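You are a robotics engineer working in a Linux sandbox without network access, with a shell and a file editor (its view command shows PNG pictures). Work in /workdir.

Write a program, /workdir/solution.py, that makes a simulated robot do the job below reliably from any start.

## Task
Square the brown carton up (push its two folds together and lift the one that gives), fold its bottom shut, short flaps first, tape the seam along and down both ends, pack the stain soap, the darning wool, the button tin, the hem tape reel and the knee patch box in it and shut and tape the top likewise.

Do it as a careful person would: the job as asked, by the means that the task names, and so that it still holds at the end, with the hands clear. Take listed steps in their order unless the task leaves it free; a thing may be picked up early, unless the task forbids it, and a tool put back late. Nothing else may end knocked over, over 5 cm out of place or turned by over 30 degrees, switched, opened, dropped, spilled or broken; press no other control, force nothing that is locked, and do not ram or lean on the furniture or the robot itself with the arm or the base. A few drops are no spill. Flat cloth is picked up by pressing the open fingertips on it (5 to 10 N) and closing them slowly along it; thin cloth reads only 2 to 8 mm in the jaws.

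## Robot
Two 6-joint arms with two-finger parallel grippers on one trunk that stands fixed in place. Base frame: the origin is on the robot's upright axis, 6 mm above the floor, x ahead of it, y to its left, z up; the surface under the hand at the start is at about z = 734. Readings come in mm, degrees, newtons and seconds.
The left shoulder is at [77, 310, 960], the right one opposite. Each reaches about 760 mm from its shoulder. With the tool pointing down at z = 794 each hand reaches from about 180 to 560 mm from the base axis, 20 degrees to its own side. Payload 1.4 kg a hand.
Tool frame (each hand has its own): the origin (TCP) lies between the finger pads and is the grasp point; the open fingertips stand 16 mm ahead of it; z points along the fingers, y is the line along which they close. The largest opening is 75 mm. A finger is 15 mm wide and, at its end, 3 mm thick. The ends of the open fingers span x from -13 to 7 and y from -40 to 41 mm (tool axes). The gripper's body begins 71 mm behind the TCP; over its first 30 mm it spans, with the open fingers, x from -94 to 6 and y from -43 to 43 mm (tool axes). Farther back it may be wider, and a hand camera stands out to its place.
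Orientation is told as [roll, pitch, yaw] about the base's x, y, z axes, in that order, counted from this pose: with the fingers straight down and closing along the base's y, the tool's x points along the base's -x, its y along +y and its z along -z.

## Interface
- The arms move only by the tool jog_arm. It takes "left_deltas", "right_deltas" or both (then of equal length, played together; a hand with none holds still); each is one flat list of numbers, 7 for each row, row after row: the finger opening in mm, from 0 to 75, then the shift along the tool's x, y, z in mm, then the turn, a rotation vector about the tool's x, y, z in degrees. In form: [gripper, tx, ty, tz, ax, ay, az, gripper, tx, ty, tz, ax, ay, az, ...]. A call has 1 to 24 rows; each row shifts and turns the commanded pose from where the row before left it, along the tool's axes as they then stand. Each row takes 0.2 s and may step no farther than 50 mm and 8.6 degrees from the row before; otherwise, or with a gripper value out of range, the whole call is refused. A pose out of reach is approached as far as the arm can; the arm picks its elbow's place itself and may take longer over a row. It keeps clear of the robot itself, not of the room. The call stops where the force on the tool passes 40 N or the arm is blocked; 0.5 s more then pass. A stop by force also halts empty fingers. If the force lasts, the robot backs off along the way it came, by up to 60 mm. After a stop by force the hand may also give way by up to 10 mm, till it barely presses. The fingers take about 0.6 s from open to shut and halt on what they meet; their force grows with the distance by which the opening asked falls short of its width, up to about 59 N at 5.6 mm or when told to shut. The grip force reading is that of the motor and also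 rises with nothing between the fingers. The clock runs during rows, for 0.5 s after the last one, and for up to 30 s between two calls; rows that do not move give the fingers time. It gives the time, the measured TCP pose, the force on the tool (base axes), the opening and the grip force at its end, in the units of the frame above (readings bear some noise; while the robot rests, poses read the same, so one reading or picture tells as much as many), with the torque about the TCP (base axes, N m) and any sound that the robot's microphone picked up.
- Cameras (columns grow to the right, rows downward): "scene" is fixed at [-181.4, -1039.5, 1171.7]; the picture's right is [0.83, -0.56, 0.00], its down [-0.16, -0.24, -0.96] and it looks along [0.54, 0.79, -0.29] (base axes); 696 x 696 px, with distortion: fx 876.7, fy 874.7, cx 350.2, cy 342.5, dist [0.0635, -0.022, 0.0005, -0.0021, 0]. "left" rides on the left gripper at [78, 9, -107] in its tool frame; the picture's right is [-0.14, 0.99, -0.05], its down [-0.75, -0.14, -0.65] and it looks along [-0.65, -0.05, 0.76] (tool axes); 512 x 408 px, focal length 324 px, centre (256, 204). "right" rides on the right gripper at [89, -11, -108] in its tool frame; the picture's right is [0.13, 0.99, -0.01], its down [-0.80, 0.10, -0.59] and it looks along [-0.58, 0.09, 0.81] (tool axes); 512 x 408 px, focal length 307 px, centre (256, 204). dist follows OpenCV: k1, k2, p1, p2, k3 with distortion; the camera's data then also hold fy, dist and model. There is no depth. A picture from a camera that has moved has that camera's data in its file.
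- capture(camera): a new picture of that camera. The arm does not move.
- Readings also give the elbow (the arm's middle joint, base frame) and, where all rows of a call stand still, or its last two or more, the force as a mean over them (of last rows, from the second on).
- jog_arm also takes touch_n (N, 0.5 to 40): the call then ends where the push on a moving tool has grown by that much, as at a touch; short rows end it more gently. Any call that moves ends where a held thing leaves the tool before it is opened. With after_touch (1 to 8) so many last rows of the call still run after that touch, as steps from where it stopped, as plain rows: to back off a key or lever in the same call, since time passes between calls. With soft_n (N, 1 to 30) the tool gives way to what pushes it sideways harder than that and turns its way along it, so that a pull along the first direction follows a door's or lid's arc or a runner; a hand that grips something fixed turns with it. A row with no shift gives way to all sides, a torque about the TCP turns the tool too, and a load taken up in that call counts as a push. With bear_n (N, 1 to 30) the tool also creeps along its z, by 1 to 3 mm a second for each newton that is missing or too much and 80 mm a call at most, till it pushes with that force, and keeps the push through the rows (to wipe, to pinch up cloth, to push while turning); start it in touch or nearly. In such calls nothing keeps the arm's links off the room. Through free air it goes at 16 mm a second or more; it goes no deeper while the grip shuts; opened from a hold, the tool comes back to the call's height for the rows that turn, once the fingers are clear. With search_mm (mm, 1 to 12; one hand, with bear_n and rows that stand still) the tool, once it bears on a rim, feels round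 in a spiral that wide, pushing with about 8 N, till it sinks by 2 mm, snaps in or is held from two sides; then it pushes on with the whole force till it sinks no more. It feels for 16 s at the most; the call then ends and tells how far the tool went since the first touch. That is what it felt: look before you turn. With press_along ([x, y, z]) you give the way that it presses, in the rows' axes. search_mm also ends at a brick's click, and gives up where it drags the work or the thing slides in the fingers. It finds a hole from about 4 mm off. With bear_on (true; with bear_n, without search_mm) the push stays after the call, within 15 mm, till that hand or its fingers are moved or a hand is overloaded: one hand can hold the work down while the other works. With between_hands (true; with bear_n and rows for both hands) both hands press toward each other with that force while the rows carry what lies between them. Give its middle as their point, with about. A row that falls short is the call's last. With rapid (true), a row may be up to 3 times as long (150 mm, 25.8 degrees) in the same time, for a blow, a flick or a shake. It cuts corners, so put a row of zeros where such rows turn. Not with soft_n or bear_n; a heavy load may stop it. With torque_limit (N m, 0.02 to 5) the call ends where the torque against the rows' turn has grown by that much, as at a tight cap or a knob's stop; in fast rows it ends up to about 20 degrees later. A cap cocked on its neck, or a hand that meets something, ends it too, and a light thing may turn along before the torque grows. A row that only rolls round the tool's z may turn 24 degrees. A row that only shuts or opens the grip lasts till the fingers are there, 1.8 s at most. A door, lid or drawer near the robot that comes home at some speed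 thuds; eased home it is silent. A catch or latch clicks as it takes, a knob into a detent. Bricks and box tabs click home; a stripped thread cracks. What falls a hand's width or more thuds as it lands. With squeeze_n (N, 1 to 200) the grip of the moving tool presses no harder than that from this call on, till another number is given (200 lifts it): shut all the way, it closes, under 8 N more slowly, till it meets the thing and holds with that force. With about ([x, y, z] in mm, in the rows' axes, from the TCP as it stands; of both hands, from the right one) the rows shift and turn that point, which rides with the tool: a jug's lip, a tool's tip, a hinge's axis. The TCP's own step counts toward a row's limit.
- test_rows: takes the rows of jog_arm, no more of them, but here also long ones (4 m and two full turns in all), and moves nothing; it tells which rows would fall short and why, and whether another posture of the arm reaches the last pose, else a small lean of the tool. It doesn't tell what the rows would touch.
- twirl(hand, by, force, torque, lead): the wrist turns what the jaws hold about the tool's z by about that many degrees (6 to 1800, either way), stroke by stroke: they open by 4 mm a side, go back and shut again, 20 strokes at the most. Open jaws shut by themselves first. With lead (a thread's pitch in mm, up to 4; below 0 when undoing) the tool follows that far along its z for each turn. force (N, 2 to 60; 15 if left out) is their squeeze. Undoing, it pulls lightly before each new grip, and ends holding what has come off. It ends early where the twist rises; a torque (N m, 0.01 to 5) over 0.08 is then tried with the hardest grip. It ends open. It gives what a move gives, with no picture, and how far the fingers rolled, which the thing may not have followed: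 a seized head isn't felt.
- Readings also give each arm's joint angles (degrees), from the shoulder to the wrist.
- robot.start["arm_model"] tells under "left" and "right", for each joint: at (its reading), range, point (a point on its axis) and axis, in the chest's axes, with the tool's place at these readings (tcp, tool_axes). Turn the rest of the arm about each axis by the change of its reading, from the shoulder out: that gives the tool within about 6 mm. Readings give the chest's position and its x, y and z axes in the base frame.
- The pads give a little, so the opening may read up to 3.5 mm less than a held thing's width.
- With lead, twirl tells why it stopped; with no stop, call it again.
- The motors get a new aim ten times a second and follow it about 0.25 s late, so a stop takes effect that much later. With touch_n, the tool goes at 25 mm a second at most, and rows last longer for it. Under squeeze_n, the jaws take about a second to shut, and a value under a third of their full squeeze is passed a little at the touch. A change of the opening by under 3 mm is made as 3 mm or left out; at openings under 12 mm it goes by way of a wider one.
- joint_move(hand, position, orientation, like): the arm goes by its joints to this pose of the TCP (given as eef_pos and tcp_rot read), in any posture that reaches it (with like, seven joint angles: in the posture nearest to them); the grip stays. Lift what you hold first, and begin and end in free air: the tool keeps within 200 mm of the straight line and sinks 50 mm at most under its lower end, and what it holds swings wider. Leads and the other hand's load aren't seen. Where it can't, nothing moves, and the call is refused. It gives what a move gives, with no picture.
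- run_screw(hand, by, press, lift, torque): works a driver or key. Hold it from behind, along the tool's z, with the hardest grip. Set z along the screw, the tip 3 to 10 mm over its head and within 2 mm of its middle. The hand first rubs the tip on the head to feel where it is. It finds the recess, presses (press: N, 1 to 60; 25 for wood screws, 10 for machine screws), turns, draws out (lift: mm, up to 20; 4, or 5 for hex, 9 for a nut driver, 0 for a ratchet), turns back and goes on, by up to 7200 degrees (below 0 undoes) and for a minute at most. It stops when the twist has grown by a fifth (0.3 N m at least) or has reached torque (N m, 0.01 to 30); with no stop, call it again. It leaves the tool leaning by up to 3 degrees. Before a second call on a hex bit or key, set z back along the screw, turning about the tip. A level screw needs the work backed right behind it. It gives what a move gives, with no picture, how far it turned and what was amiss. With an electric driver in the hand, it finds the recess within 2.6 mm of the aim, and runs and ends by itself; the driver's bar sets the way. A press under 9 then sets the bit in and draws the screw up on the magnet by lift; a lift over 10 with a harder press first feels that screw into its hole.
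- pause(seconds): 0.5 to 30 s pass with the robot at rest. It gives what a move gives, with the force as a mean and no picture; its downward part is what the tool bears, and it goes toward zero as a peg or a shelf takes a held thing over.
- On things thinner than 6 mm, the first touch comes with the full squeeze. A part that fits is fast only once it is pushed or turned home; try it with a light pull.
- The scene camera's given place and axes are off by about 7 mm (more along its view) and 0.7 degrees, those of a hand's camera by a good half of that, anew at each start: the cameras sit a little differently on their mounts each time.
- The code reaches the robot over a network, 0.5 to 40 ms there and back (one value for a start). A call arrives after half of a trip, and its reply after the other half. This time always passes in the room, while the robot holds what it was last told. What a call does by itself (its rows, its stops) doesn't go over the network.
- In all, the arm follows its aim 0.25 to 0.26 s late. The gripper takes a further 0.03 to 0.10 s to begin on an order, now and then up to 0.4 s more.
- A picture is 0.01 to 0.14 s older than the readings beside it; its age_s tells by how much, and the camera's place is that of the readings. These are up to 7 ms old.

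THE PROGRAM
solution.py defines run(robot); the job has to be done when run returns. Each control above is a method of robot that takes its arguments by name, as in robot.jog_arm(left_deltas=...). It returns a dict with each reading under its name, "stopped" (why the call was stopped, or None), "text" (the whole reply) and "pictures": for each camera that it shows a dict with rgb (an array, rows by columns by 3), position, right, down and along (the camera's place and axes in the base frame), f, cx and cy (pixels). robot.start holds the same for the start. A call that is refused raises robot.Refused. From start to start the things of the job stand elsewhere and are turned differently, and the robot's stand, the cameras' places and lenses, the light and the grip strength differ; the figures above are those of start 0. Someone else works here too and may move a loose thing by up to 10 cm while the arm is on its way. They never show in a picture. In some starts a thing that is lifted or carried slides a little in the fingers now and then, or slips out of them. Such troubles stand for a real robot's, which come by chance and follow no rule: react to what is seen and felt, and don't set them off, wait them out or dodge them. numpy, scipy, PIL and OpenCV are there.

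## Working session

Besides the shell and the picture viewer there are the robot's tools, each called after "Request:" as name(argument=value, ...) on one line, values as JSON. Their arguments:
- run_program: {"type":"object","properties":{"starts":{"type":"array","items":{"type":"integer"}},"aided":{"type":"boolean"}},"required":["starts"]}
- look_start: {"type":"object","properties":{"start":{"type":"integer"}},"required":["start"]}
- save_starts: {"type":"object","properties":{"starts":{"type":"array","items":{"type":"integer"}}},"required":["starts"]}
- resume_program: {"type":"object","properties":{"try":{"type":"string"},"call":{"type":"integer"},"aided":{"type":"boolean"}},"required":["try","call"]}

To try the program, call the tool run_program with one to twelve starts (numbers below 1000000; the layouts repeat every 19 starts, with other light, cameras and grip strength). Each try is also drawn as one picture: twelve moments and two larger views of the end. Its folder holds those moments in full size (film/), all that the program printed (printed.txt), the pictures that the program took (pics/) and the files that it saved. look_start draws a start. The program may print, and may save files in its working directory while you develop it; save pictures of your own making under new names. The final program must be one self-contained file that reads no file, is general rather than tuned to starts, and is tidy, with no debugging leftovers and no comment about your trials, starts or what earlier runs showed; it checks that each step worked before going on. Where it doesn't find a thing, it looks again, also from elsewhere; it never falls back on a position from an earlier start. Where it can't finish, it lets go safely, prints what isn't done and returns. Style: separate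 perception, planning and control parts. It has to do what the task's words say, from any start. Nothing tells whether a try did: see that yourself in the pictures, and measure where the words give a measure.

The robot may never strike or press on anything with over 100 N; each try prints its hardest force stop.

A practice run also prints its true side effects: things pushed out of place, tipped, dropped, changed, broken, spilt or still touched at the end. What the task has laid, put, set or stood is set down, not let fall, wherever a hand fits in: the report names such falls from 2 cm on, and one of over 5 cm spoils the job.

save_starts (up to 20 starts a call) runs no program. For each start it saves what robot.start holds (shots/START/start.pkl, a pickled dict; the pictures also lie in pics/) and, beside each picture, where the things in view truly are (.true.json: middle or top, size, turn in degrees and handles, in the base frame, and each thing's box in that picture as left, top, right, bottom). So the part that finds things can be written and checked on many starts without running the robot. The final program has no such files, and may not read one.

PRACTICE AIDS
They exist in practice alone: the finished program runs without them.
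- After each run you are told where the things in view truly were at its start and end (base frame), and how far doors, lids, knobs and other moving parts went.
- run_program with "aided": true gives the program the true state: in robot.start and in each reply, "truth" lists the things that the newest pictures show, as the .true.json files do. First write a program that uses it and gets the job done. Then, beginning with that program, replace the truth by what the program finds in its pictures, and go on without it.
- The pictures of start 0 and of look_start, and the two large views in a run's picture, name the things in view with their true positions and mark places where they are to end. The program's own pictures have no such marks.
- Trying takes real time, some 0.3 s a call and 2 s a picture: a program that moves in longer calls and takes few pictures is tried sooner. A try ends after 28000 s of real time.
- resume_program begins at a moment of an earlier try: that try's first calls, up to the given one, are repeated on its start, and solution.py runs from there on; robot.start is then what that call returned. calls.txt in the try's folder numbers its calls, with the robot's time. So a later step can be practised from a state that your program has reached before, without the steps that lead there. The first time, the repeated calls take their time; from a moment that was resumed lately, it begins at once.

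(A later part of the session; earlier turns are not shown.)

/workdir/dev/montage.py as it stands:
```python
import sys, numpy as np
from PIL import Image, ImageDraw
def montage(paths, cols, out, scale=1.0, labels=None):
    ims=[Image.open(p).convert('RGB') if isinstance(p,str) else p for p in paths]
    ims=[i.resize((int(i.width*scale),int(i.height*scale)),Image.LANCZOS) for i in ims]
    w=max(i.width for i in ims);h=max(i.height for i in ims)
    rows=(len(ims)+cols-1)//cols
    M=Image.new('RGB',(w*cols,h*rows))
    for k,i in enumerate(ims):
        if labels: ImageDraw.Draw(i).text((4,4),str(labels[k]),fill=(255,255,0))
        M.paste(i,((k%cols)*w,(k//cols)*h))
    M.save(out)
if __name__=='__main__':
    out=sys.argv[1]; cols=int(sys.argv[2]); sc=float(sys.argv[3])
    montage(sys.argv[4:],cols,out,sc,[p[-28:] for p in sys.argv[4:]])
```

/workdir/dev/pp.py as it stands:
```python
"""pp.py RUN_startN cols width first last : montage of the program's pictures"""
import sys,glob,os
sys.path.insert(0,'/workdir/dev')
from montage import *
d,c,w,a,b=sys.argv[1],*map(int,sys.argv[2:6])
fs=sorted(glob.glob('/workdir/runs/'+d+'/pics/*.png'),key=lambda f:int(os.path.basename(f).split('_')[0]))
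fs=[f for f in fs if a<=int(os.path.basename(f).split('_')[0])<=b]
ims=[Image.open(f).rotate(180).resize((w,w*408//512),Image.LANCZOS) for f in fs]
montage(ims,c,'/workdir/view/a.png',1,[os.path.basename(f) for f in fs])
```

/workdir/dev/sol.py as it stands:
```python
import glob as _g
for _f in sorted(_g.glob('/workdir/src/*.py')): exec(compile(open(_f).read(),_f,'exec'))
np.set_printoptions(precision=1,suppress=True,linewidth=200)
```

```bash
cd /workdir && grep -n "take:" runs/110_start212/log.txt | head -12 | cut -c1-200; cat dev/lab.py | sed -n 1,200p
```

```text
266:299 take:14 R[315 -630 779] m[-2 -3 1] F[-1 0 1] g55
267:300 take:15 R[316 -630 779] m[-2 -2 1] F[-1 -1 1] g55
268:301 take:16 R[316 -632 745] m[-3 -1 0] F[-1 -1 0] g55
269:302 take:17 R[315 -632 745] m[-2 -1 1] F[-1 -1 0] g55
270:303 take:20 R[315 -632 745] m[-2 0 1] F[0 0 0] g22
271:304 take:27 R[316 -632 745] m[-3 -1 5] F[-1 0 5] g22 held[4 2 3]
272:305 take:27 R[316 -631 752] m[-3 -2 2] F[-1 0 6] g22 held[4 2 1]
273:306 take:28 R[317 -631 824] m[-3 -2 1] F[-1 0 6] g22 held[3 1 1]
409:425 take:14 L[580 25 783] m[1 1 1] F[0 0 0] g71
410:426 take:15 L[579 25 780] m[1 0 3] F[0 1 1] g71
411:427 take:16 C[426 -234 788] y95 t0 sq90 u[0 0 0 1] L[581 25 749] m[-1 0 0] F[0 0 0] g71
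412:428 take:17 L[581 25 749] m[-1 0 0] F[0 0 0] g71
"""dev harness: truth-backed finders, logs, dumps, marks for resuming, dry runs"""
import glob,sys,os,pickle,json,time,traceback,copy
import sol
from sol import *
def I(v): return '['+' '.join('%d'%x for x in np.round(np.ravel(v)))+']'
WALLS=('right','back','left','front')
TRUE={GUN:'red tape gun',TRAY:'goods board'}
def true_carton(T,seen,flipped=False):
    g=lambda n:seen.get(n,{}).get('now',0)
    th=[T[n]['now'] if n!='back wall' else 180-T[n]['now'] for n in('right wall','left wall','back wall') if n in T] or [g('right wall')]
    c=Carton(np.eye(4),float(np.mean(th)),tuple(g(w+' bottom flap') for w in WALLS),tuple(g(w+' top flap') for w in WALLS));A=[];B=[]
    for k,w in enumerate(WALLS):
        n='brown carton' if k==3 else w+' wall'
        if n in T: A.append(place(c.wall(k)));B.append(T[n]['centre'])
        for lo,e in enumerate((' bottom flap',' top flap')):
            if w+e in T: A+=[place(c.flap(k,None,lo)),place(c.flap_block(k,None,lo).pose)];B+=[T[w+e]['pivot'],T[w+e]['centre']]
    if len(A)<4: return None if T is seen else true_carton(seen,seen,flipped)
    A,B=np.array(A),np.array(B);R=spin(Rotation.align_vectors(B-B.mean(0),A-A.mean(0))[0].as_rotvec(degrees=True));c=replace(c,pose=shift(B.mean(0))@R@shift(-A.mean(0)))
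    return c.other_end() if flipped else c
def half_turned(c):
    r=lambda a:(a[2],a[3],a[0],a[1]);return Carton(c.pose@turn('z',180),c.corner,r(c.upper),r(c.lower))
def like(c,g):
    if c is None: return None
    return max((c,half_turned(c),c.other_end(),half_turned(c.other_end())),key=lambda o:np.trace((inv(g.pose)@o.pose)[:3,:3])-np.abs(np.r_[o.lower]-g.lower).sum()/60)
def true_thing(T,name,guess=None):
    t=T.get(TRUE.get(name,name))
    if t is None: return None
    yaw=t['yaw']+(90 if t['size'][1]>t['size'][0]+5 else 0)
    if guess is None or t['tilt']<2: 
        if guess is not None and name!=GUN: yaw=heading(guess.pose)+wrap(yaw-heading(guess.pose),180)*(not SHAPES[name][0].drum)
        return Thing(name,shift(t['centre'])@turn('z',yaw))
    G=guess.pose
    if name!=GUN: return Thing(name,shift(t['centre']-place(G))@G)
    from scipy.optimize import least_squares
    def res(x):
        P=G@shift(x[:3])@spin(x[3:]);return np.r_[place(P)-t['centre'],apply(P,HANDLE)-t['handles'][0],wrap(heading(P)-t['yaw'])*norm(P[:2,0]),acos(P[2,2])-t['tilt'],x[3:]*.02]
    x=least_squares(res,np.zeros(6)).x;return Thing(name,G@shift(x[:3])@spin(x[3:]))
def cs(c): return 'none' if c is None else 'C%s y%.0f t%.0f sq%.0f u%s'%(I(place(c.pose)),heading(c.pose),acos(c.pose[2,2]),c.corner,I(c.upper))+(' l'+I(c.lower) if np.abs(wrap(np.r_[c.lower],90)).max()>3 else '')
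def ts(t): return 'none' if t is None else '%s y%.0f'%(I(place(t.pose)),heading(t.pose))
class Spy:
    def __init__(s,robot,P): s.rb=robot;s.start=robot.start;s.r=dict(robot.start);s.n=0;s.Refused=getattr(robot,'Refused',KeyError);s.seen={};s.T={};s.P=P;s.up(s.r)
    def up(s,r):
        if 'truth' in r: s.T={t['name'].replace('brown carton ',''):t for t in r['truth']};s.seen.update(s.T)
    def __getattr__(s,name):
        def f(**k):
            r=getattr(s.rb,name)(**k);s.n+=1;s.r.update(r);s.up(r)
            ex=[l for l in r['text'].split('\n') if l and not l.startswith(('time','left_','right_','chest','left joints allow','right joints allow','taken','stops so far'))]
            if ex: s.P('  #',s.n,ex)
            return r
        return f
class Stop(BaseException): pass
FINDERS=('find_scene','find_carton','find_thing','find_held','still_there')
def run(robot,real=(),resume=None,until=None,calls=10**6,snap=True,first=None,last=None):
    dry=isinstance(robot,Dry);f=robot.out if dry else open('log.txt','w');t0=time.time()
    lagf=None if dry else open('lag.txt','w')
    def P(*a): print(*a,file=f,flush=True)
    spy=Spy(robot,P);aided='truth' in robot.start;state=dict(step=0);real=FINDERS if real=='all' else real
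    def say(*a):
        P('!!',*a)
        if not dry: print(spy.n,*a)
    sol.print=say
    if not dry and robot.start.get('time',9)>1:
        S=robot.start
        def far(p):
            A=pickle.load(open(p,'rb'))['bench']['arms'];return sum(norm(place(A[h].read_pose)-S[h+'_eef_pos']) if h+'_eef_pos' in S else norm(place(A[h].read_pose@A[h].told_mount)-S['pictures'][h]['position']) if h in S['pictures'] else 0 for h in HANDS)
        resume=min(glob.glob('/workdir/runs/%s*/s_*.pkl'%(resume or '')),key=far);P('resumed',resume,far(resume))
        st=pickle.load(open(resume,'rb'));bench=Bench.__new__(Bench);bench.__dict__.update(st['bench'],robot=spy,at_work=(),wary=True);spy.n=st['n'];spy.seen={**st['seen'],**spy.seen};state=st['state']
        for h,a in bench.arms.items():
            if 'cal' in st: SHOULDER[h],ZERO[h]=st['cal'][0][h],st['cal'][1][h]
            else: ZERO[h],a.sag=a.zero,np.zeros(6)
    else: bench=Bench(spy)
    def tc(g=None):
        g=g or (bench.scene and bench.scene.carton)
        if dry and g: return replace(g,taped=g.shut)
        c=true_carton(spy.T,spy.seen) if aided and not dry else None
        return like(c,g) if g else c
    def t_scene(views):
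        if dry: return robot.scene
        things={n:true_thing(spy.seen,n) for n in SHAPES}
        return Scene(float(spy.seen['brown carton']['foot_top_z'][0]),true_carton(spy.seen,spy.seen),things) if all(things.values()) else None
    def t_thing(views,scene,g,*a): return g if dry else true_thing(spy.seen,g.name,g)
    def t_still(views,scene,body,*a):
        t=tc() if isinstance(body,Carton) else t_thing(views,scene,body);return t
    truth=dict(find_scene=t_scene,find_carton=lambda v,s,g,*a:tc(g[0]),find_thing=t_thing,find_held=lambda v,g:t_thing(v,0,g),still_there=t_still)
    def finder(name):
        own=ORIG.get(name)
        def g(*a):
            t=truth[name](*a) if aided else None;c0=time.process_time()
            for v in a[0]: v.__dict__.pop('edges',0)
            if not dry: pickle.dump((a,t),open('d_%04d_%s.pkl'%(spy.n,name),'wb'))
            r=own(*a) if name in real else t
            sh=lambda x:cs(x) if isinstance(x,Carton) else ts(x) if isinstance(x,Thing) else '%.1f %s %s'%(x.floor,cs(x.carton),[ts(q) for q in x.things.values()]) if isinstance(x,Scene) else x
            P(spy.n,'==',name,sh(r),*(['(%.1fs)'%(time.process_time()-c0)] if name in real else []),*(['\n      true',sh(t)] if name in real and aided else []),*(['was',ts(a[1])] if name=='find_held' else []));return r
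        return g
    for name in FINDERS: setattr(sol,name,finder(name))
    def cal(views):
        if dry: return {h:robot.rng.normal(size=15)*USUAL_ERRORS*(robot.k>18) for h in HANDS}
        pickle.dump(views,open('d_%04d_calibrate.pkl'%spy.n,'wb'));e=ORIG['calibrate'](views);P('cal',e);return e
    sol.calibrate=cal
    def take_(b,thing,pick):
        if dry: robot.width[pick.hand]=thing.width
        return ORIG['take'](b,thing,pick)
    sol.take=take_
    def mark(tag):
        P('MARK',spy.n,tag,'sim %.0f real %.0f'%(spy.r.get('time',0),time.time()-t0))
        if not dry: pickle.dump(dict(bench={k:v for k,v in bench.__dict__.items() if k!='robot' and not callable(v)},n=spy.n,seen=spy.seen,state=state,cal=(dict(SHOULDER),dict(ZERO))),open('s_%04d.pkl'%spy.n,'wb'))
        else: pickle.dump(bench.scene,open('/workdir/view/dry/%s_%d.pkl'%(robot.k,spy.n),'wb'))
        if spy.n>calls or until and (until==tag or until=='%d%s'%(state['step'],tag)): raise Stop
    def play(moves,**k):
        fr=sys._getframe(1)
        while fr.f_code.co_name in('move','push','hold','travel'): fr=fr.f_back
        try: Motion.play(bench,moves,**k)
        finally:
            o=[spy.n,'%s:%d'%(fr.f_code.co_name[:8],fr.f_lineno)]
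            if aided and not dry and bench.scene:
                c=cs(tc((bench.scene.doubts+[None])[0]))
                if c!=state.get('c'): o.append(c)
                state['c']=c
            for h in moves:
                a=bench.arms[h]
                if not dry: print(spy.n,int(h=='right'),int(fr.f_code.co_name in('go','park')),a.weight,*np.round(np.r_[a.read,a.lag,a.slack,a.push],3),file=lagf,flush=True)
                o+=[h[0].upper()+I(a.tip)]+(['q'+I(inverse(h,a.aim))] if dry else ['m'+I(a.miss),'F'+I(a.force),'g%.0f'%a.gap])
                if a.held and aided and not dry:
                    g=a.held.moved(a.pose@a.held.pose);t=true_thing(spy.T,g.name,g)
                    if t: o.append('held'+I(place(t.pose)-place(g.pose)))
                    if t and fr.f_code.co_name=='roll_along':
                        G=inv(tc().lid)@t.pose;o.append('T%s lean %.0f yaw %.0f roll %.0f'%(I(apply(G,ROLLER)),atan2(-G[0,0],-G[2,0]),90-acos(G[0,2]),90-acos(G[2,2])))
            P(*o)
    bench.play=play
    def attempt(act,*d): mark(act.__name__);return Bench.attempt(bench,act,*d)
    bench.attempt=attempt
    def pack_(b,name): mark(name);return ORIG['pack'](b,name)
    sol.pack=pack_
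    def stepper(k,fn):
        def g(b): state['step']=k;mark('step');fn(b)
        return g
    sol.STEPS=[(w,stepper(k,fn)) for k,(w,fn) in enumerate(ORIG['STEPS'])][state['step']:];sol.Bench=lambda r:bench
    try:
        if first: exec(open('/workdir/dev/'+first).read() if first.endswith('.py') else first,dict(vars(sol),b=bench,bench=bench,Stop=Stop,P=P,spy=spy,mark=mark,I=I))
        sol.run(spy)
        if last: exec(open('/workdir/dev/'+last).read(),dict(vars(sol),b=bench,P=P))
    except Stop: P('stopped')
    except Exception: P(traceback.format_exc());print(traceback.format_exc()[-600:])
    sol.Bench=Bench;P('END',spy.n,'sim %.0f real %.0f cpu %.0f'%(spy.r.get('time',0),time.time()-t0,time.process_time()))
ORIG=dict(vars(sol))
def why(space,tools):
    """which limit binds at each pose"""
    for T in np.reshape(tools,(-1,4,4)):
        q=inverse(space.hand,T);c,r=arm_balls(space.hand,q,space.carried);B=BODY+space.blocks;D=np.array([(block_distance(c,[b])-r).reshape(-1,len(r)).min(0) for b in B]);i,j=np.unravel_index(D.argmin(),D.shape)
        print(space.hand[0],I(place(T)),'q',I(q),'room %.0f floor %.0f block %.0f (#%d %s ball %s) all %.0f'%(joint_room(q),(c[:,2]-r).min()-space.floor,D.min(),i,B[i].paint,I(space.carried[j]) if j<len(space.carried) else j-len(space.carried),space.clearance(q)))
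def verbose():
    def settle(score,spread,start,what,at_least=-6,**k):
        x,best=best_of(score,spread,np.array(start,float),**k);print(what,x,'%.1f'%best);e=Space.ease
        def ease(s,t,enough=15): why(s,t);return e(s,t,enough)
        Space.ease=ease;score(x[None]);Space.ease=e;return x
    sol.settle=settle
class Dry:
    def __init__(s,k,out):
        s.out=out;s.k=k;s.rng=np.random.default_rng(k);k%=19;s.start=pickle.load(open(f'/workdir/shots/{k}/start.pkl','rb'));T={}
        for c in['scene','left','right']:
            for t in json.load(open(f'/workdir/shots/{k}/pics/000_{c}.true.json'))['things']: T.setdefault(t['name'].replace('brown carton ',''),t)
        fs=[g for g in glob.glob('/workdir/runs/*/d_*_find_scene.pkl') if int(g.split('start')[1].split('/')[0])%19==k];fs=[t for t in(pickle.load(open(g,'rb'))[1] for g in fs[:3]) if t]
        if fs: s.scene=Scene(fs[0].floor,fs[0].carton,fs[0].things)
        else:
            c=true_carton(T,T);z=round(c.left_fold[2,3]);th={n:true_thing(T,n) for n in SHAPES};p=np.mean([T[n]['centre'] for n in GOODS if n in T],0);g=apply(c.left_fold,(530,0,29));print('missing',[n for n in th if not th[n]],file=out)
            th[GUN]=th[GUN] or Thing(GUN,shift(np.clip(g[0]-40,400,510),*g[1:])@turn('z',-15));th[TRAY]=th[TRAY] or Thing(TRAY,shift(*p[:2],z+3))
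            s.scene=Scene(z,c,{n:t or Thing(n,shift(p+(0,120,0))) for n,t in th.items()})
        s.start['truth']=list(T.values());s.a={h:Arm(h,s.start) for h in HANDS};s.c={h:s.a[h].command for h in HANDS};s.r=dict(s.start);s.width=dict(left=3,right=3)
    def reply(s,**k):
        fr=sys._getframe(1)
        while fr and fr.f_code.co_name!='roll_along': fr=fr.f_back
        r=s.r;r.update(text='taken heard snap' if fr and fr.f_locals['roll'] in CUTTING[2:] else 'taken heard rip' if fr and fr.f_locals['roll'].press>3 else 'taken',stopped=None,pictures={});r['time']+=.5+.2*max(len(k.get(h+'_deltas',[])) for h in HANDS)/7
        for h in HANDS:
            for d in np.reshape(k.get(h+'_deltas',[]),(-1,7)):
                assert 0<=d[0]<=75 and np.isfinite(d).all(),d
                s.c[h]=T=s.c[h]@shift(d[1:4])@spin(d[4:]);a=told_joints(h,T);g=1 if h=='right' else -1
                if d[0]>r[h+'_opening']+1 and r[h+'_opening']==s.width[h]: s.width[h]=3
                r[h+'_opening']=max(d[0],s.width[h])
                r[h+'_eef_pos']=list(place(T));r[h+'_tcp_rot']=list(Rotation.from_matrix((T@turn('y',180))[:3,:3]).as_euler('xyz',degrees=True));r[h+'_joint angles']=[g*a[0],a[1],0,a[2]+90,a[3],90-g*a[4],g*a[5]]
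            C=s.c[h]@s.a[h].told_mount;r['pictures'][h]=dict(s.start['pictures'][h],position=place(C),along=axis(C,'z'),right=axis(C,'x'))
        return r
    jog_arm=pause=capture=joint_move=reply
if __name__=='__main__':
    os.makedirs('/workdir/view/dry',exist_ok=True);row=Arm.row;sol.FRICTION=sol.FRICTION*1e-3;sol.DRAG=sol.DRAG*0
    def free(s,aim,opening,push): s.weight=0;return row(s,aim,opening,0*push)
    Arm.row=free
    for k in sys.argv[1:]:
        t=time.time();fn='/workdir/view/dry/%s.txt'%k;run(Dry(int(k),open(fn,'w')));L=open(fn).read().split('\n');bad=[l[3:] for l in L if l.startswith('!!')]
        print(k,L[-2],'%.0fs'%(time.time()-t),[b[-70:] for b in dict.fromkeys(bad)],flush=True)
```

```bash
cd /workdir && grep -n "joint_move" runs/109_start209/calls.txt; sed -n 415,470p runs/109_start209/calls.txt | paste - - - -; sed -n 1,12p runs/110_start206/printed.txt; grep -n -B16 -A12 "Setback" runs/110_start206/log.txt | cut -c1-200
```

```text
1:1 0.8 s joint_move
2:2 1.5 s joint_move
472:472 1012.5 s joint_move
473:473 1013.2 s joint_move
415 890.9 s jog_arm	416 892.7 s jog_arm	417 895.9 s jog_arm	418 900.4 s jog_arm
419 900.4 s capture	420 900.4 s capture	421 906.5 s jog_arm	422 907.8 s jog_arm
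423 907.9 s capture	424 907.9 s capture	425 909.6 s jog_arm	426 911.5 s jog_arm
427 916.9 s jog_arm	428 917.8 s jog_arm	429 919.4 s jog_arm	430 920.7 s jog_arm
431 922.5 s jog_arm	432 928.2 s jog_arm	433 930.4 s jog_arm	434 930.4 s capture
435 930.4 s capture	436 935.9 s jog_arm	437 935.9 s capture	438 940.5 s jog_arm
439 940.5 s capture	440 942.5 s jog_arm	441 943.6 s jog_arm	442 945.5 s jog_arm
443 946.5 s jog_arm	444 948.6 s jog_arm	445 949.8 s jog_arm	446 950.8 s jog_arm
447 953.3 s jog_arm	448 958.7 s jog_arm	449 961.0 s jog_arm	450 962.6 s jog_arm
451 965.2 s jog_arm	452 966.6 s jog_arm	453 967.5 s jog_arm	454 969.2 s jog_arm
455 971.8 s jog_arm	456 975.8 s jog_arm	457 975.8 s capture	458 980.8 s jog_arm
459 986.3 s jog_arm	460 987.6 s jog_arm	461 987.6 s capture	462 989.6 s jog_arm
463 990.6 s jog_arm	464 992.5 s jog_arm	465 993.5 s jog_arm	466 997.2 s jog_arm
467 998.3 s jog_arm	468 999.3 s jog_arm	469 1001.4 s jog_arm	470 1007.6 s jog_arm
452 Setback: a move was cut short (stopped in row 7 (right hand): the held thing left the tool; the commanded pose is now the measured one).
912 The carton is packed and sealed.
424-437 go:48 L[322 26 901] m[0 0 -1] F[0 0 0] g75
425-438 == find_thing [354 -7 757] y-6 (0.2s) 
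426-      true [357 -6 763] y-6
427-439 park:51 C[440 -210 801] y95 t0 sq93 u[1 -1 0 1] L[313 322 1073] m[3 1 -1] F[1 0 -1] g75
428-441 go:48 C[439 -210 801] y95 t0 sq93 u[1 -1 0 1] R[356 -7 825] m[0 0 -1] F[0 0 0] g71
429-442 == still_there [354 -5 754] y-6 (0.1s) 
430-      true [357 -6 763] y-6
431-443 take:14 R[357 -6 784] m[0 0 0] F[0 0 2] g71
432-444 take:15 R[357 -6 784] m[0 0 0] F[0 0 2] g71
433-445 take:16 R[357 -5 751] m[0 -1 -2] F[0 0 1] g71
434-446 take:17 R[357 -5 752] m[0 -1 -2] F[0 0 0] g71
435-447 take:20 R[356 -4 748] m[0 -2 1] F[0 -1 2] g45
436-448 take:27 R[356 -5 749] m[1 -1 5] F[0 -1 3] g45 held[3 -1 5]
437-449 take:27 R[351 -9 751] m[6 3 7] F[1 0 4] g45 held[3 0 4]
438-  # 450 ['stopped in row 7 (right hand): the held thing left the tool; the commanded pose is now the measured one']
439-452 take:28 R[357 -6 814] m[0 0 0] F[0 0 -1] g0 held[2 2 -60]
440:!! Setback: a move was cut short (stopped in row 7 (right hand): the held thing left the tool; the commanded pose is now the measured one).
441-454 go:48 R[308 -319 1010] m[1 1 1] F[0 0 1] g75
442-455 go:48 L[338 22 1023] m[-1 0 0] F[0 0 0] g75
443-457 == find_carton C[436 -209 796] y96 t0 sq93 u[3 -1 -1 1] (0.7s) 
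444-      true C[440 -210 801] y95 t0 sq93 u[1 -1 0 1]
445-458 go:48 L[320 21 896] m[0 1 2] F[0 0 1] g75
446-459 == find_thing [353 -5 757] y-5 (0.2s) 
447-      true [357 -4 763] y-5
448-460 go:48 C[440 -210 801] y95 t0 sq93 u[1 -1 0 1] L[368 162 911] m[-2 1 0] F[0 0 0] g75
449-461 == find_thing [406 152 769] y-21 (0.3s) 
450-      true [409 151 775] y-21
451-462 go:48 C[439 -210 801] y95 t0 sq93 u[1 -1 0 1] L[342 100 905] m[1 0 0] F[0 0 0] g75
452-463 == find_thing [378 87 763] y-3 (0.1s) 
```

```bash
cd /workdir && sed -n 470,530p runs/109_start209/calls.txt | paste - - - -; ls runs/109_start209/pics/*.png | xargs -n1 basename | sort -n | sed -n 95,135p | paste - - - - - - - -
```

```text
470 1007.6 s jog_arm	471 1011.7 s jog_arm	472 1012.5 s joint_move	473 1013.2 s joint_move
474 1018.6 s jog_arm	475 1020.4 s jog_arm	476 1024.3 s jog_arm	477 1024.4 s capture
478 1024.4 s capture	479 1027.7 s jog_arm	480 1027.7 s capture	481 1030.0 s jog_arm
482 1030.0 s capture	483 1032.5 s jog_arm	484 1032.5 s capture	485 1034.8 s jog_arm
486 1034.8 s capture	487 1037.2 s jog_arm	488 1037.2 s capture	489 1042.5 s jog_arm
490 1042.5 s capture	491 1044.5 s jog_arm	492 1045.5 s jog_arm	493 1047.4 s jog_arm
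494 1048.3 s jog_arm	495 1052.1 s jog_arm	496 1053.0 s jog_arm	497 1053.9 s jog_arm
498 1056.1 s jog_arm	499 1061.8 s jog_arm	500 1064.3 s jog_arm	501 1066.8 s jog_arm
502 1069.0 s jog_arm	503 1070.4 s jog_arm	504 1071.8 s jog_arm	505 1073.5 s jog_arm
506 1076.1 s jog_arm	507 1078.5 s jog_arm	508 1078.5 s capture	509 1082.7 s jog_arm
510 1088.1 s jog_arm	511 1090.2 s jog_arm	512 1090.2 s capture	513 1092.3 s jog_arm
514 1093.2 s jog_arm	515 1095.1 s jog_arm	516 1096.1 s jog_arm	517 1098.2 s jog_arm
518 1099.1 s jog_arm	519 1100.1 s jog_arm	520 1102.4 s jog_arm	521 1107.9 s jog_arm
522 1109.3 s jog_arm	523 1109.3 s capture	524 1109.4 s capture	525 1111.2 s jog_arm
526 1116.7 s jog_arm	527 1118.5 s jog_arm	528 1119.8 s jog_arm	529 1125.2 s jog_arm
530 1126.1 s jog_arm			
486_right.png	488_left.png	490_left.png	509_left.png	513_right.png	530_left.png	531_right.png	533_left.png
535_left.png	537_left.png	539_left.png	541_left.png	543_left.png	562_left.png	566_right.png	577_right.png
578_right.png	589_left.png	590_right.png	592_left.png	594_left.png	596_left.png	599_right.png	600_right.png
612_left.png	613_right.png	615_left.png	618_left.png	620_left.png	624_right.png	625_right.png	638_right.png
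642_left.png	647_right.png	659_right.png	660_right.png	671_right.png	674_left.png	676_left.png	695_left.png
699_right.png							
```

```bash
cd /workdir && python3 dev/pp.py 109_start209 3 420 509 600; sed -n 449,451p runs/110_start212/calls.txt;  sed -n 747,749p runs/110_start212/calls.txt
```

```text
449 948.4 s jog_arm
450 950.6 s jog_arm
451 952.1 s jog_arm
747 1499.9 s jog_arm
748 1502.1 s jog_arm
749 1503.0 s jog_arm
```

View /workdir/view/a.png

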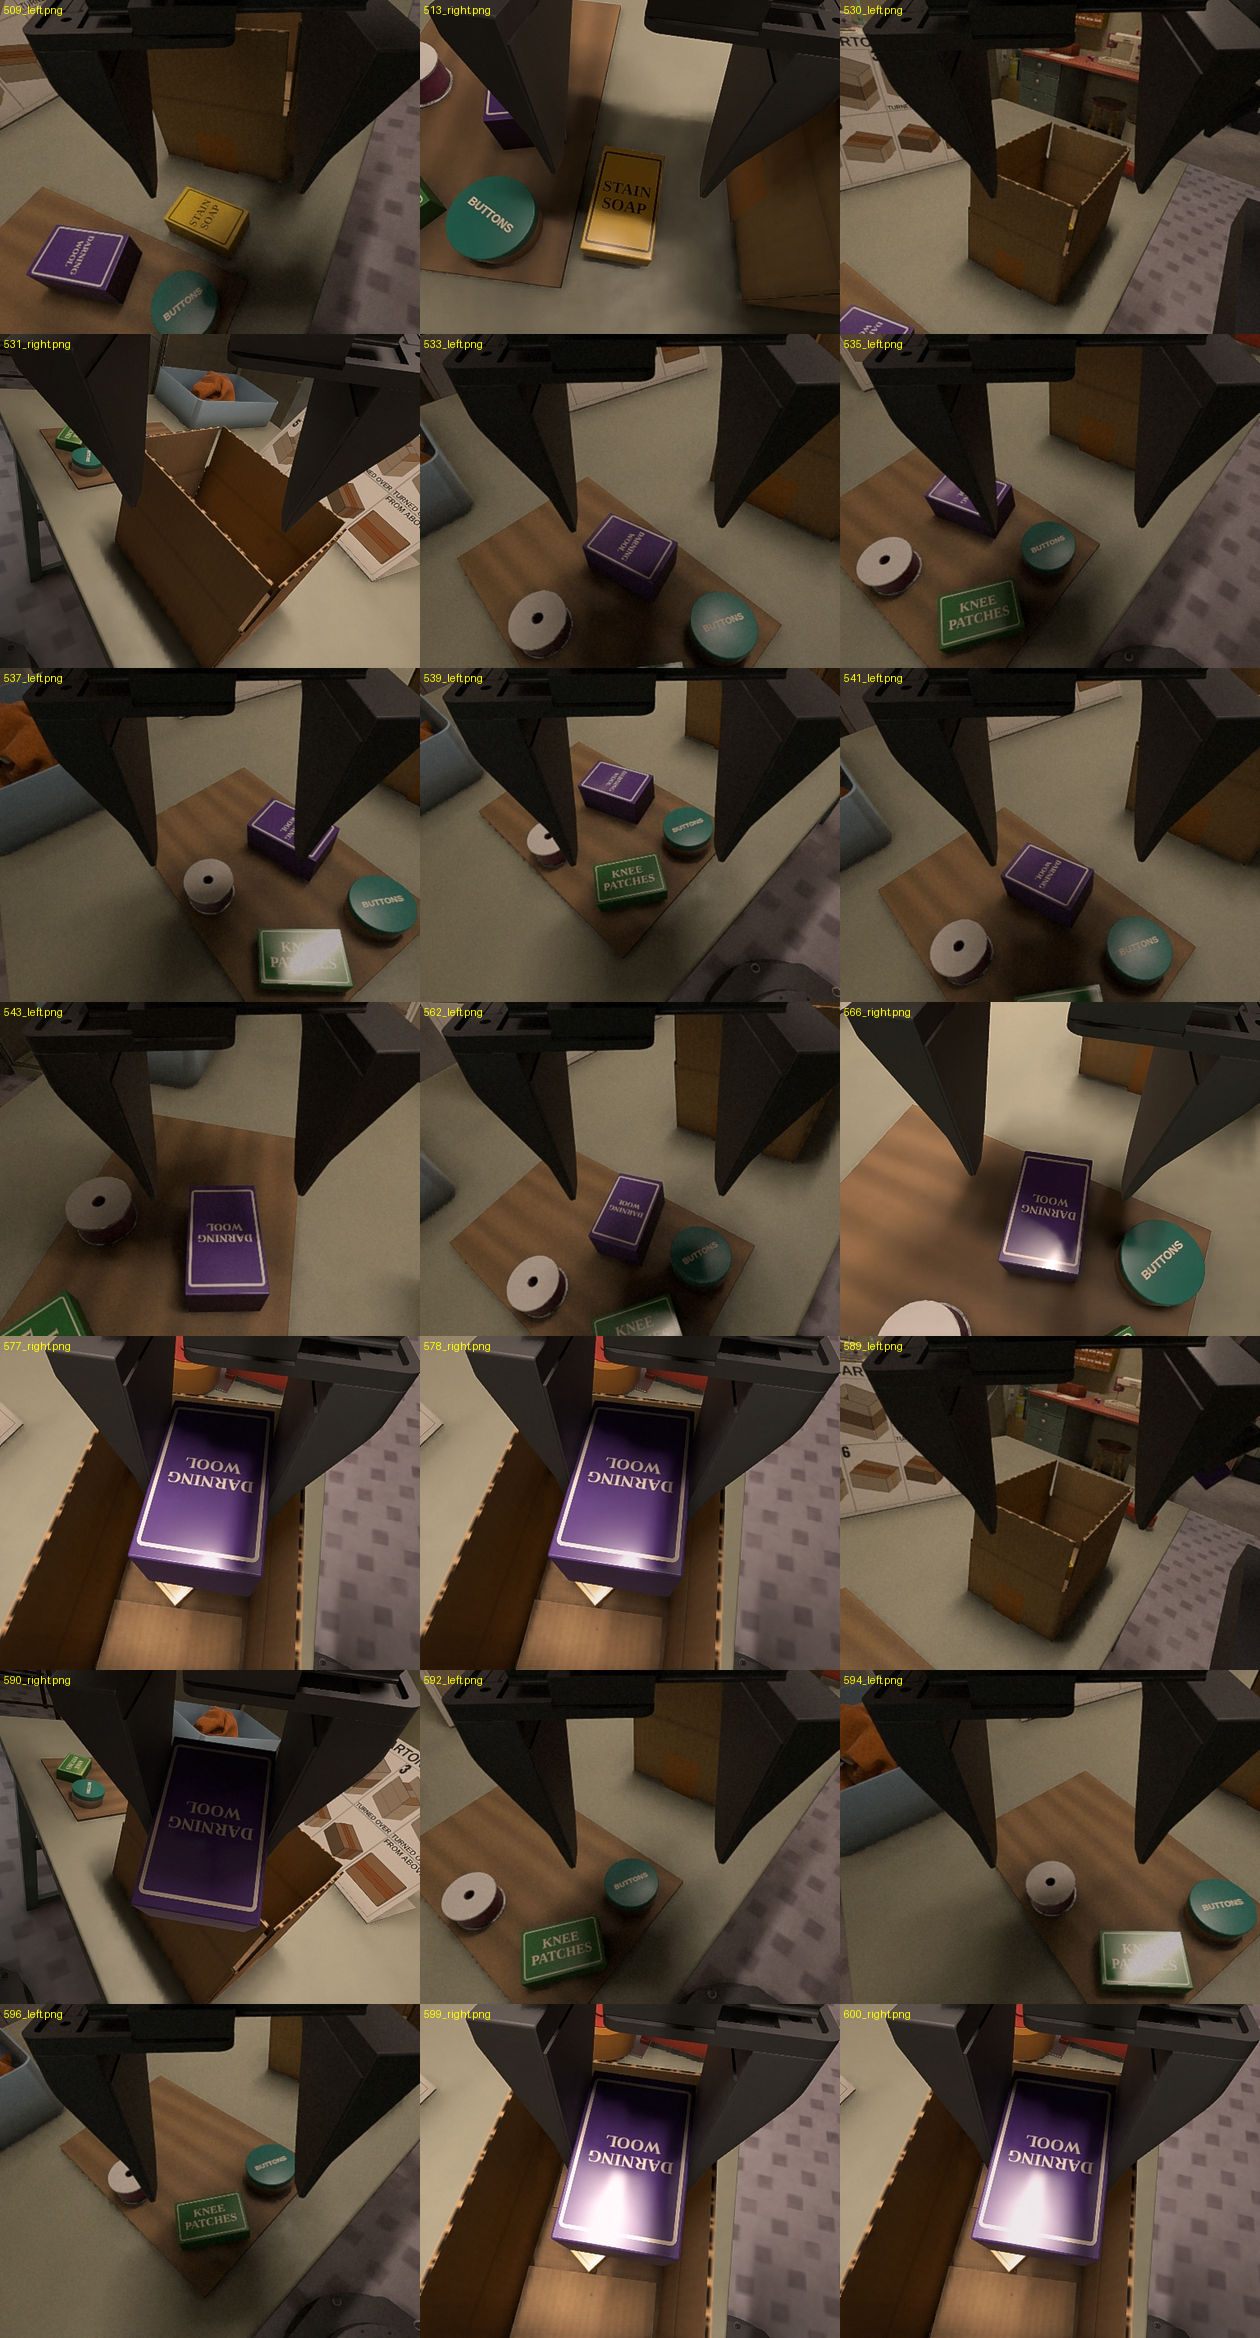

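```bash
cd /workdir && grep -E "held\[|MARK|find_held" runs/110_start209/log.txt | grep -v roll_alo | sed -E 's/C\[.*u\[[^]]*\] //; s/ m\[[^]]*\] F\[[^]]*\]//; s/ sim.*//' | sed -n 14,120p | cut -c1-90 | paste - - | column -t -s$'\t' | cut -c1-170; cat src/20_things.py
```

```text
# ============================================================== model: things

LENGTH, WIDTH, HEIGHT, FLAP, BOARD = 220, 150, 101.4, 75, 3.5
SHORT, LONG = (0, 2), (1, 3)
CARTON, GUN, TRAY = 'carton', 'tape gun', 'tray'


@dataclass(frozen=True)
class Carton:
    """Frame at the middle of the walls, x along the long ones, z toward the end being worked on.

    Walls 0 to 3 face +x, +y, -x, -y. A flap's angle is 0 in line with its wall and 90 when shut.
    """
    pose: np.ndarray
    corner: float = 90.0
    upper: tuple = (0, 0, 0, 0)
    lower: tuple = (0, 0, 0, 0)
    taped: bool = False
    name = CARTON

    def wall(self, k):
        """Frame in the middle of a wall: y outward, z as the carton's."""
        side = WIDTH / 2 * vec(cos(self.corner), sin(self.corner), 0)
        own = shift(side) if k % 2 else shift(LENGTH / 2, 0, 0) @ turn('z', self.corner - 180)
        return self.pose @ turn('z', 180 * (k // 2)) @ own @ shift(0, BOARD / 2, 0)

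    def flap(self, k, angle=None, lower=False):
        """Frame on the middle of a flap's crease: y out of its outer face, z toward its free edge."""
        if angle is None:
            angle = (self.lower if lower else self.upper)[k]
        rise = HEIGHT / 2 - (0 if k % 2 else 4)
        return self.wall(k) @ turn('y', 180 * lower) @ shift(0, 0, rise) @ turn('x', angle)

    def wall_block(self, k):
        half = vec(LENGTH, BOARD, HEIGHT) / 2 if k % 2 else vec(WIDTH, BOARD, HEIGHT - 8) / 2
        return Block(self.wall(k), half, 'card')

    def flap_block(self, k, angle=None, lower=False):
        return Block(self.flap(k, angle, lower) @ shift(0, 0, FLAP / 2),
                     vec((LENGTH if k % 2 else WIDTH) / 2 - 3, BOARD / 2, FLAP / 2), 'card')

    def blocks(self, without=()):
        return ([self.wall_block(k) for k in range(4)]
                + [self.flap_block(k, lower=True) for k in range(4)]
                + [self.flap_block(k) for k in range(4) if k not in without])

    def folded(self, flaps, angle):
        return replace(self, upper=tuple(angle if k in flaps else a for k, a in enumerate(self.upper)))

    @property
    def shut(self):
        """Only tape keeps the long flaps this far down."""
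        return min(self.upper[k] for k in LONG) > 78

    def moved(self, pose):
        return replace(self, pose=pose)

    def other_end(self):
        """The same carton, told from its other end."""
        def mirrored(angles):
            return angles[2], angles[1], angles[0], angles[3]
        return Carton(self.pose @ turn('y', 180), 180 - self.corner, mirrored(self.lower), mirrored(self.upper))

    @property
    def left_fold(self):
        """While it lies on its side: frame under the left fold, x to the right fold, z up."""
        along, up = LENGTH / 2 + WIDTH / 2 * cos(self.corner), BOARD + WIDTH / 2 * sin(self.corner)
        return self.pose @ turn('x', -90) @ shift(-along, 0, -up)

    def lying(self, left_fold, corner):
        carton = replace(self, pose=np.eye(4), corner=corner)
        return carton.moved(left_fold @ inv(carton.left_fold))

    @property
    def lid(self):
        """Frame on the middle of the shut long flaps, x along the seam toward the robot."""
        return self.pose @ shift(0, 0, (HEIGHT + BOARD) / 2) @ turn('z', 180 * (self.pose[..., 0, 0] > 0))


# The tape gun lies on its side: x runs from the handle to the roller, z up.
HANDLE, ROLL, ROLLER = vec(-93.5, -17.2, 0), vec(38.5, 7.5, 0), vec(141.5, -50.5, 0)
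ROLLER_RADIUS = 12
GOODS = ('stain soap', 'darning wool', 'button tin', 'hem tape reel', 'knee patch box')
SHAPES = {
    GUN: [Block(shift(HANDLE), vec(60, 9.5, 16), 'red'), Block(shift(ROLL), vec(54, 54, 23), 'tape', True),
          Block(shift(ROLL), vec(37, 37, 24), 'red', True), Block(shift(ROLLER), vec(12, 12, 26), None, True),
          Block(shift(118, -32, 0), vec(20, 14, 29))],
    TRAY: [Block(np.eye(4), vec(145, 95, 3), 'wood')],
    'stain soap': [Block(np.eye(4), vec(75, 45, 28) / 2, 'yellow')],
    'darning wool': [Block(np.eye(4), vec(80, 50, 40) / 2, 'purple')],
    'button tin': [Block(np.eye(4), vec(54, 54, 27) / 2, 'teal', True)],
    'hem tape reel': [Block(np.eye(4), vec(50, 50, 28) / 2, 'white', True)],
    'knee patch box': [Block(np.eye(4), vec(70, 45, 22) / 2, 'green')],
}


@dataclass(frozen=True)
class Thing:
    """A rigid thing; the goods are gripped across their y. A tipped box lies on its long side."""
    name: str
    pose: np.ndarray
    tipped: bool = False

    @property
    def shape(self):
        return [block._replace(half=block.half[[0, 2, 1]]) if self.tipped else block for block in SHAPES[self.name]]

    @property
    def half(self):
        return np.max([block.half for block in self.shape], 0)

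    @property
    def handle(self):
        return place(self.shape[0].pose)

    @property
    def round(self):
        return self.shape[0].drum

    @property
    def width(self):
        return 2 * self.shape[0].half[1]

    @property
    def weight(self):
        return 4.4 if self.name == GUN else .5

    @property
    def squeeze(self):
        return 200 if self.name == GUN else 22

    def moved(self, pose):
        return replace(self, pose=pose)

    def blocks(self):
        return [block._replace(pose=self.pose @ block.pose) for block in self.shape]

    def balls(self):
        """Balls that roughly fill the thing."""
        balls = []
        for pose, half, _, drum in self.blocks():
            radius = min(half.min(), 14)
            ring = np.arange(0, 360, 60)
            spots = np.r_[vec(cos(ring), sin(ring), 1), vec(sin(ring), cos(ring), -1)] if drum else CORNERS
            centres = apply(pose, np.unique((spots * (half - radius) / 2).round() * 2, axis=0))
            balls += [(*centre, radius) for centre in centres]
        return np.array(balls)


class Scene:
    """Where everything is believed to be, and where the work is done."""

    def __init__(self, floor, carton, things, palette=None):
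        self.floor, self.carton, self.things, self.palette = floor, carton, things, palette
        self.doubts = []        # other ways in which the carton may stand, till it is seen again
        self.gun_at_rest = None
        self.offered = set()    # goods that the left hand has been asked to pass on
        far = max(570, corners_of(carton.blocks())[:, 0].max()) + 70
        self.backdrop = Block(shift(far, 0, floor) @ turn('y', 25) @ shift(200, 0, 0), vec(200, 900, 330))
        tray_side = corners_of(things[TRAY].blocks())[:, 1].min()
        line = min(tray_side - 110, -170)
        self.sideways = 425, min(tray_side - 150, -212), -85
        self.upturned = 445, line, -13

    def blocks(self, without=None):
        """All but the carton."""
        bodies = [thing for name, thing in self.things.items() if name != without] + self.doubts
        return [self.backdrop] + [block for body in bodies for block in body.blocks()]

    def screens(self, without=CARTON):
        """The solid parts that may hide something from a camera."""
        return [block for body in (self.carton, *self.things.values()) for block in body.blocks()
                if block.paint and body.name not in (without, TRAY)]

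    def adopt(self, carton):
        """Take the carton to be like this; what it holds has gone with it."""
        for thing in list(filter(self.holds, self.things.values())):
            self.things[thing.name] = thing.moved(carton.pose @ inv(self.carton.pose) @ thing.pose)
        self.carton, self.doubts = carton, []

    def standing(self, carton, x, y, yaw):
        """The carton upright on the table at that place."""
        carton = carton.moved(shift(x, y, 0) @ turn('z', yaw))
        return carton.moved(shift(0, 0, self.floor - corners_of(carton.blocks())[:, 2].min()) @ carton.pose)

    def resting(self, thing):
        """The thing level on the table, or on the tray, the carton's bottom or packed goods if it is over them."""
        def within(body, half):
            return (np.abs(apply(inv(level(body.pose)), place(thing.pose)))[:2] < half[:2]).all()

        tray = self.things[TRAY]
        rise = 2 * max(tray.half[2] * within(tray, tray.half), BOARD * within(self.carton, vec(LENGTH, WIDTH) / 2))
        tops = [other.pose[2, 3] + other.half[2] for other in self.things.values()
                if other.name != thing.name and self.holds(other) and within(other, other.half + 14)]
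        return thing.moved(level(thing.pose, max([self.floor + rise, *tops]) + thing.half[2]))

    def holds(self, thing):
        return (np.abs(apply(inv(self.carton.pose), place(thing.pose))) < vec(LENGTH, WIDTH, HEIGHT) / 2).all()

    def packed(self, thing):
        """Whether it lies in the carton where the short flaps pass it."""
        balls = thing.balls()
        flaps = [self.carton.flap_block(k, angle) for k in SHORT for angle in range(80, 141, 5)]
        return self.holds(thing) and (block_distance(balls[:, :3], flaps) > balls[:, 3] - 4).all()bash: column: command not found
```

```bash
cd /workdir && grep -E "held\[|MARK" runs/110_start209/log.txt | grep -v roll_alo | sed -E 's/C\[.*u\[[^]]*\] //; s/ m\[[^]]*\] F\[[^]]*\]//; s/ sim.*//; s/[LR]\[[^]]*\] //' | sed -n 24,110p | cut -c1-60 | paste - - - -; cat src/40_finding.py
```

```text
362 lay_down:34 g22 held[8 1 5]	363 lay_down:36 g22 held[8 0 5]	364 lay_down:38 g22 held[7 0 5]	365 lay_down:44 g22 held[7 0 5]
MARK 371 step	MARK 371 turn_the_carton_over	MARK 403 step	MARK 403 slide_the_carton
MARK 418 stain soap	428 take:27 g45 held[4 0 6]	429 take:27 g45 held[3 0 4]	430 take:28 g45 held[2 0 3]
432 go:48 g45 held[2 0 1]	433 lay_down:34 g45 held[3 0 3]	434 lay_down:36 g45 held[4 1 2]	435 lay_down:38 g45 held[4 0 3]
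436 lay_down:44 g45 held[4 0 3]	MARK 438 stain soap	450 take:27 g45 held[3 0 4]	451 take:27 g45 held[4 1 4]
452 take:28 g45 held[2 1 4]	MARK 452 stain soap	454 go:48 g45 held[0 3 5]	457 go:48 g45 held[0 2 5]
458 lay_down:34 g45 held[0 1 6]	459 lay_down:36 g45 held[1 1 6]	460 lay_down:38 g45 held[1 1 6]	461 lay_down:44 g45 held[1 1 6]
MARK 467 darning wool	479 take:27 g49 held[5 0 4]	480 take:27 g49 held[4 0 4]	481 take:28 g49 held[3 -1 4]
483 go:48 g49 held[2 0 3]	484 lay_down:34 g49 held[3 0 3]	485 lay_down:36 g49 held[5 0 5]	486 lay_down:38 g49 held[4 1 4]
487 lay_down:44 g49 held[4 1 4]	MARK 489 darning wool	501 take:27 g49 held[4 1 5]	502 take:27 g49 held[4 0 4]
503 take:28 g49 held[3 1 3]	MARK 503 darning wool	505 go:48 g49 held[1 2 1]	508 go:48 g49 held[-1 2 5]
509 lay_down:34 g49 held[2 1 5]	510 lay_down:36 g49 held[1 1 6]	511 lay_down:38 g49 held[1 1 6]	512 lay_down:44 g49 held[2 2 6]
MARK 517 button tin	529 take:27 g52 held[4 -1 4]	530 take:27 g52 held[3 -1 4]	531 take:28 g52 held[3 -1 3]
MARK 531 button tin	534 go:48 g52 held[1 -1 5]	537 go:48 g52 held[-1 4 6]	538 lay_down:34 g52 held[1 2 6]
539 lay_down:36 g52 held[1 4 6]	540 lay_down:38 g52 held[1 2 6]	541 lay_down:44 g52 held[1 3 6]	MARK 547 hem tape reel
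557 take:27 g47 held[4 -1 4]	558 take:27 g47 held[4 1 3]	559 take:28 g47 held[4 0 3]	563 go:48 g47 held[3 1 2]
564 lay_down:34 g47 held[4 0 3]	565 lay_down:36 g47 held[5 1 3]	566 lay_down:38 g47 held[5 1 3]	567 lay_down:44 g47 held[5 1 3]
MARK 569 hem tape reel	581 take:27 g47 held[3 1 5]	582 take:27 g47 held[4 1 4]	583 take:28 g47 held[2 1 3]
MARK 583 hem tape reel	585 go:48 g47 held[0 1 4]	588 go:48 g47 held[-1 2 6]	590 lay_down:34 g47 held[2 2 7]
591 lay_down:36 g47 held[2 1 8]	592 lay_down:38 g47 held[4 1 7]	593 lay_down:44 g47 held[3 2 7]	MARK 599 knee patch box
611 take:27 g44 held[3 0 5]	612 take:27 g44 held[3 0 5]	613 take:28 g44 held[3 0 4]	615 go:48 g44 held[3 0 5]
616 lay_down:34 g44 held[4 0 5]	617 lay_down:36 g44 held[4 1 5]	618 lay_down:38 g44 held[4 2 5]	
# ============================================================== perception: finding things

def palette_of(views, carton):
    """Each camera's white and its tint of the table, as told by the flat carton's colour."""
    palette = {}
    on_card = apply(carton.left_fold, list(product(range(30, 350, 20), range(-100, 101, 20), [10])))
    beside = apply(carton.left_fold, list(product(range(30, 400, 10), (-160, -145, 145, 160), [0])))
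    for hand in HANDS:
        card, table = (np.nanmedian([view.colours(spots) for view in views if view.hand == hand], (0, 1))
                       for spots in (on_card, beside))
        white = card * (1.13, 1.36, 1.83)
        palette[hand] = Light(white, tint_of(table / white))
    return palette


def find_flat(views, body, heights, reach, turns):
    """Find a flat body by its edges: roughly as seen from overhead at some heights, then exactly in the views."""
    match, top, found = Match(views, body), corners_of(body.blocks())[:, 2].max(), []
    for height in heights:
        overhead = Match([Overhead(views, height)], body)
        for peak in overhead.sweep(body.moved(shift(0, 0, height - top) @ body.pose), reach, 10, turns, 3):
            found.append(overhead.refine(partial(nudged, peak), (10, 10, .1, .1, .1, 5), (3, 2, 2)))
    body = match.refine(partial(nudged, match.best(found, 3)), (20, 20, 10, .5, .5, 8))
    return body if match.confirms(body) else None


def best_views(views, middle):
    """The views in the order of how much they show of the table about a point."""
    spots = middle + list(product(range(-140, 141, 35), range(-100, 101, 25), [0]))
    return sorted(views, key=lambda view: -np.isfinite(view.colours(spots)).sum() * unit(place(view.pose) - middle)[2])


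def find_scene(views):
    """The flat carton, the tray to its left with the goods on it, and the gun to its right; None if one is missing."""
    flat = Carton(np.eye(4)).lying(shift(470, 25, 0) @ turn('z', -90), 2)
    carton = find_flat(views, flat, TABLE_AT_MOST - vec(12, 21, 30), (150, 250), np.arange(-44, 45, 4))
    if not carton:
        return None
    floor, fold = carton.pose[2, 3] - flat.pose[2, 3], carton.left_fold[1, 3]
    tray = find_flat(views, Thing(TRAY, shift(460, fold + 160, 0)), [floor + 6], 130, np.arange(-90, 90, 4))
    if not tray:
        return None
    scene = Scene(floor, carton, {TRAY: tray}, palette_of(views, carton))
    for guess in [Thing(GUN, shift(460, fold - 520, 0))] + [Thing(name, tray.pose) for name in GOODS]:
        guess = scene.resting(guess)
        best = best_views(views, place(guess.pose))
        scene.things[guess.name] = find_thing(best[:5], scene, guess, 160) or find_thing(best[4:10], scene, guess, 160)
        if not scene.things[guess.name]:
            return None
    return scene


def set_down(carton, floor):
    """The carton on the table, on the side that is nearest to facing it."""
    sides = [axis(carton.pose, 'z'), axis(carton.wall(0), 'y'), axis(carton.wall(1), 'y')]
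    up = max((side * np.sign(side[2]) for side in sides), key=lambda side: side[2])
    carton = nudged(carton, np.r_[0 * Z, np.degrees(np.cross(up, Z))])
    return carton.moved(shift(0, 0, floor - corners_of(carton.blocks())[:, 2].min()) @ carton.pose)


def sheared(carton, corner):
    return carton.lying(carton.left_fold, corner) if carton.pose[2, 1] > .9 else replace(carton, corner=corner)


def shows_tape(view, light, carton):
    """Whether the seam is of a deeper orange than the flaps beside it, nearly all the way."""
    on, off = (tint_of(view.colours(apply(carton.lid, vec(np.arange(-100, 101, 10)[:, None], np.r_[ys, -ys], 0)))
                       / light.white).mean(1) @ (1, .3) for ys in (np.arange(6, 13), np.arange(45, 59, 2)))
    return carton.pose[2, 2] > .9 and (on > off + 12).sum() > 4 + 3 * (on <= off + 12).sum()


def fit_carton(match, guess):
    """Search the carton's place, the angle of its walls and of each flap by turns, then refine them together."""
    def scan(build, values, blur):
        return build(values[match.score(build(values), blur).argmax()])

    def reshaped(carton, blur):
        if carton.pose[2, 1] > .9:
            return scan(partial(sheared, carton), np.arange(2., 105, 2), blur)
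        for k in LONG + SHORT if free_flaps else ():
            angles = np.arange(-12., 96, 3) if k in LONG else np.arange(-54., 115, 3)
            scores = match.score(carton.folded([k], angles), blur) - 2 * np.minimum(np.abs(angles - guess.upper[k]), 25)
            carton = carton.folded([k], angles[scores.argmax()])
        return carton

    def refined(carton, blurs):
        def build(x):
            walls = nudged(sheared(carton, carton.corner + x[..., 6]), x)
            return replace(walls, upper=tuple((carton.upper + x[..., 7:]).T))
        return match.refine(build, [20, 20, 2, .4, .4, 8, 5] + [4 if free_flaps else .5] * 4, blurs)

    free_flaps = guess.pose[2, 2] > .9 and not guess.shut
    peaks = match.sweep(guess, 130, 16, np.arange(-32, 33, 8), 6, 2)
    carton = match.best([refined(reshaped(peak, 4), (7, 6, 5, 4, 3, 3)) for peak in [guess] + peaks])
    return refined(reshaped(carton, 2), (3, 2, 2, 1.5, 1.5))


def find_carton(views, scene, guesses, carried=()):
    match = Match(views, guesses[0], scene.palette, [*scene.screens(), *carried])
    fits = [fit_carton(match, set_down(replace(guess, taped=False), scene.floor)) for guess in guesses]
    taped = [replace(fit, taped=True) for fit in fits
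             if fit.shut and any(shows_tape(view, scene.palette[view.hand], fit) for view in views)]
    carton = match.best(list(filter(match.confirms, taped)) or fits)
    return carton if match.confirms(carton) else None


def find_thing(views, scene, guess, reach):
    """The thing within reach of where it was; a box may have been tipped over."""
    def fit(tipped):
        thing = scene.resting(replace(guess, tipped=tipped))
        match = Match(views, thing, None if browned else scene.palette, scene.screens(thing.name))
        if thing.name == GUN:
            peaks = match.sweep(thing, reach, 10, np.arange(-48, 49, 6), 4)
            peaks += map(thing.moved, peaks[0].pose @ shift(ROLL) @ turn('z', vec(-7, -3, 3, 7)) @ shift(-ROLL))
        else:
            peaks = match.sweep(thing, reach, 8, [0] if thing.round else np.arange(-90, 90, 12), 4)
        thing = match.best([match.refine(partial(nudged, scene.resting(peak)), (10, 10, 1.5, .4, .4, 8))
                            for peak in [thing] + peaks])
        return thing if match.confirms(thing) else None

    browned = guess.shape[0].paint == 'white' and scene.holds(guess)        # by the glow of the walls
    may_tip = guess.name in GOODS and not guess.round and len(views) > 1
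    return fit(guess.tipped) or (fit(not guess.tipped) if may_tip else None)


def find_held(views, guess):
    """Between the fingers, a thing can only slide and turn in the plane of the pads."""
    def slid(x):
        return guess.moved(guess.pose @ shift(guess.handle + x[..., :3]) @ turn('y', x[..., 3]) @ shift(-guess.handle))

    def fit(spread, sunk=0):
        first = best_of(lambda x: match.score(slid(x), 3) - 8 * ((x / spread)**2).sum(1),
                        spread, vec(0, 0, -sunk, 0), 5, 200)[0]
        return match.refine(lambda x: slid(first + x), (3, .8, 2.5, 2.5), (4, 3, 3, 2, 2))

    match = Match(views, guess)
    near, far = fit((6, 1.5, 5, 5)), match.best([fit((18, 1.5, 8, 10)), fit((10, 1.5, 12, 6), 15)])
    fits = (far, near) if match.score(far) > match.score(near) + 60 else (near, far)
    return next((found for share in (.52, .42) for found in fits if match.confirms(found, share)), None)


NOTICED = 12        # a smaller shift may be no more than the cameras' own error


def apart(one, other):
    return norm((corners_of(one.blocks()) - corners_of(other.blocks()))[:, :2]).mean()


def still_there(views, scene, body, carried=()):
    """The body where the pictures show it; None if they speak against its being about where it is believed to be."""
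    match = Match(views, body, scene.palette, [*scene.screens(body.name), *carried])
    found = match.refine(partial(nudged, body), (6, 6, 2, .5, .5, 3), (9, 8, 7, 6, 5, 4, 3, 3))
    hit, length = np.ravel(match.tally(found, 3))[:2]
    return found if apart(found, body) < 2 * NOTICED and hit > .6 * length - 50 else None
```

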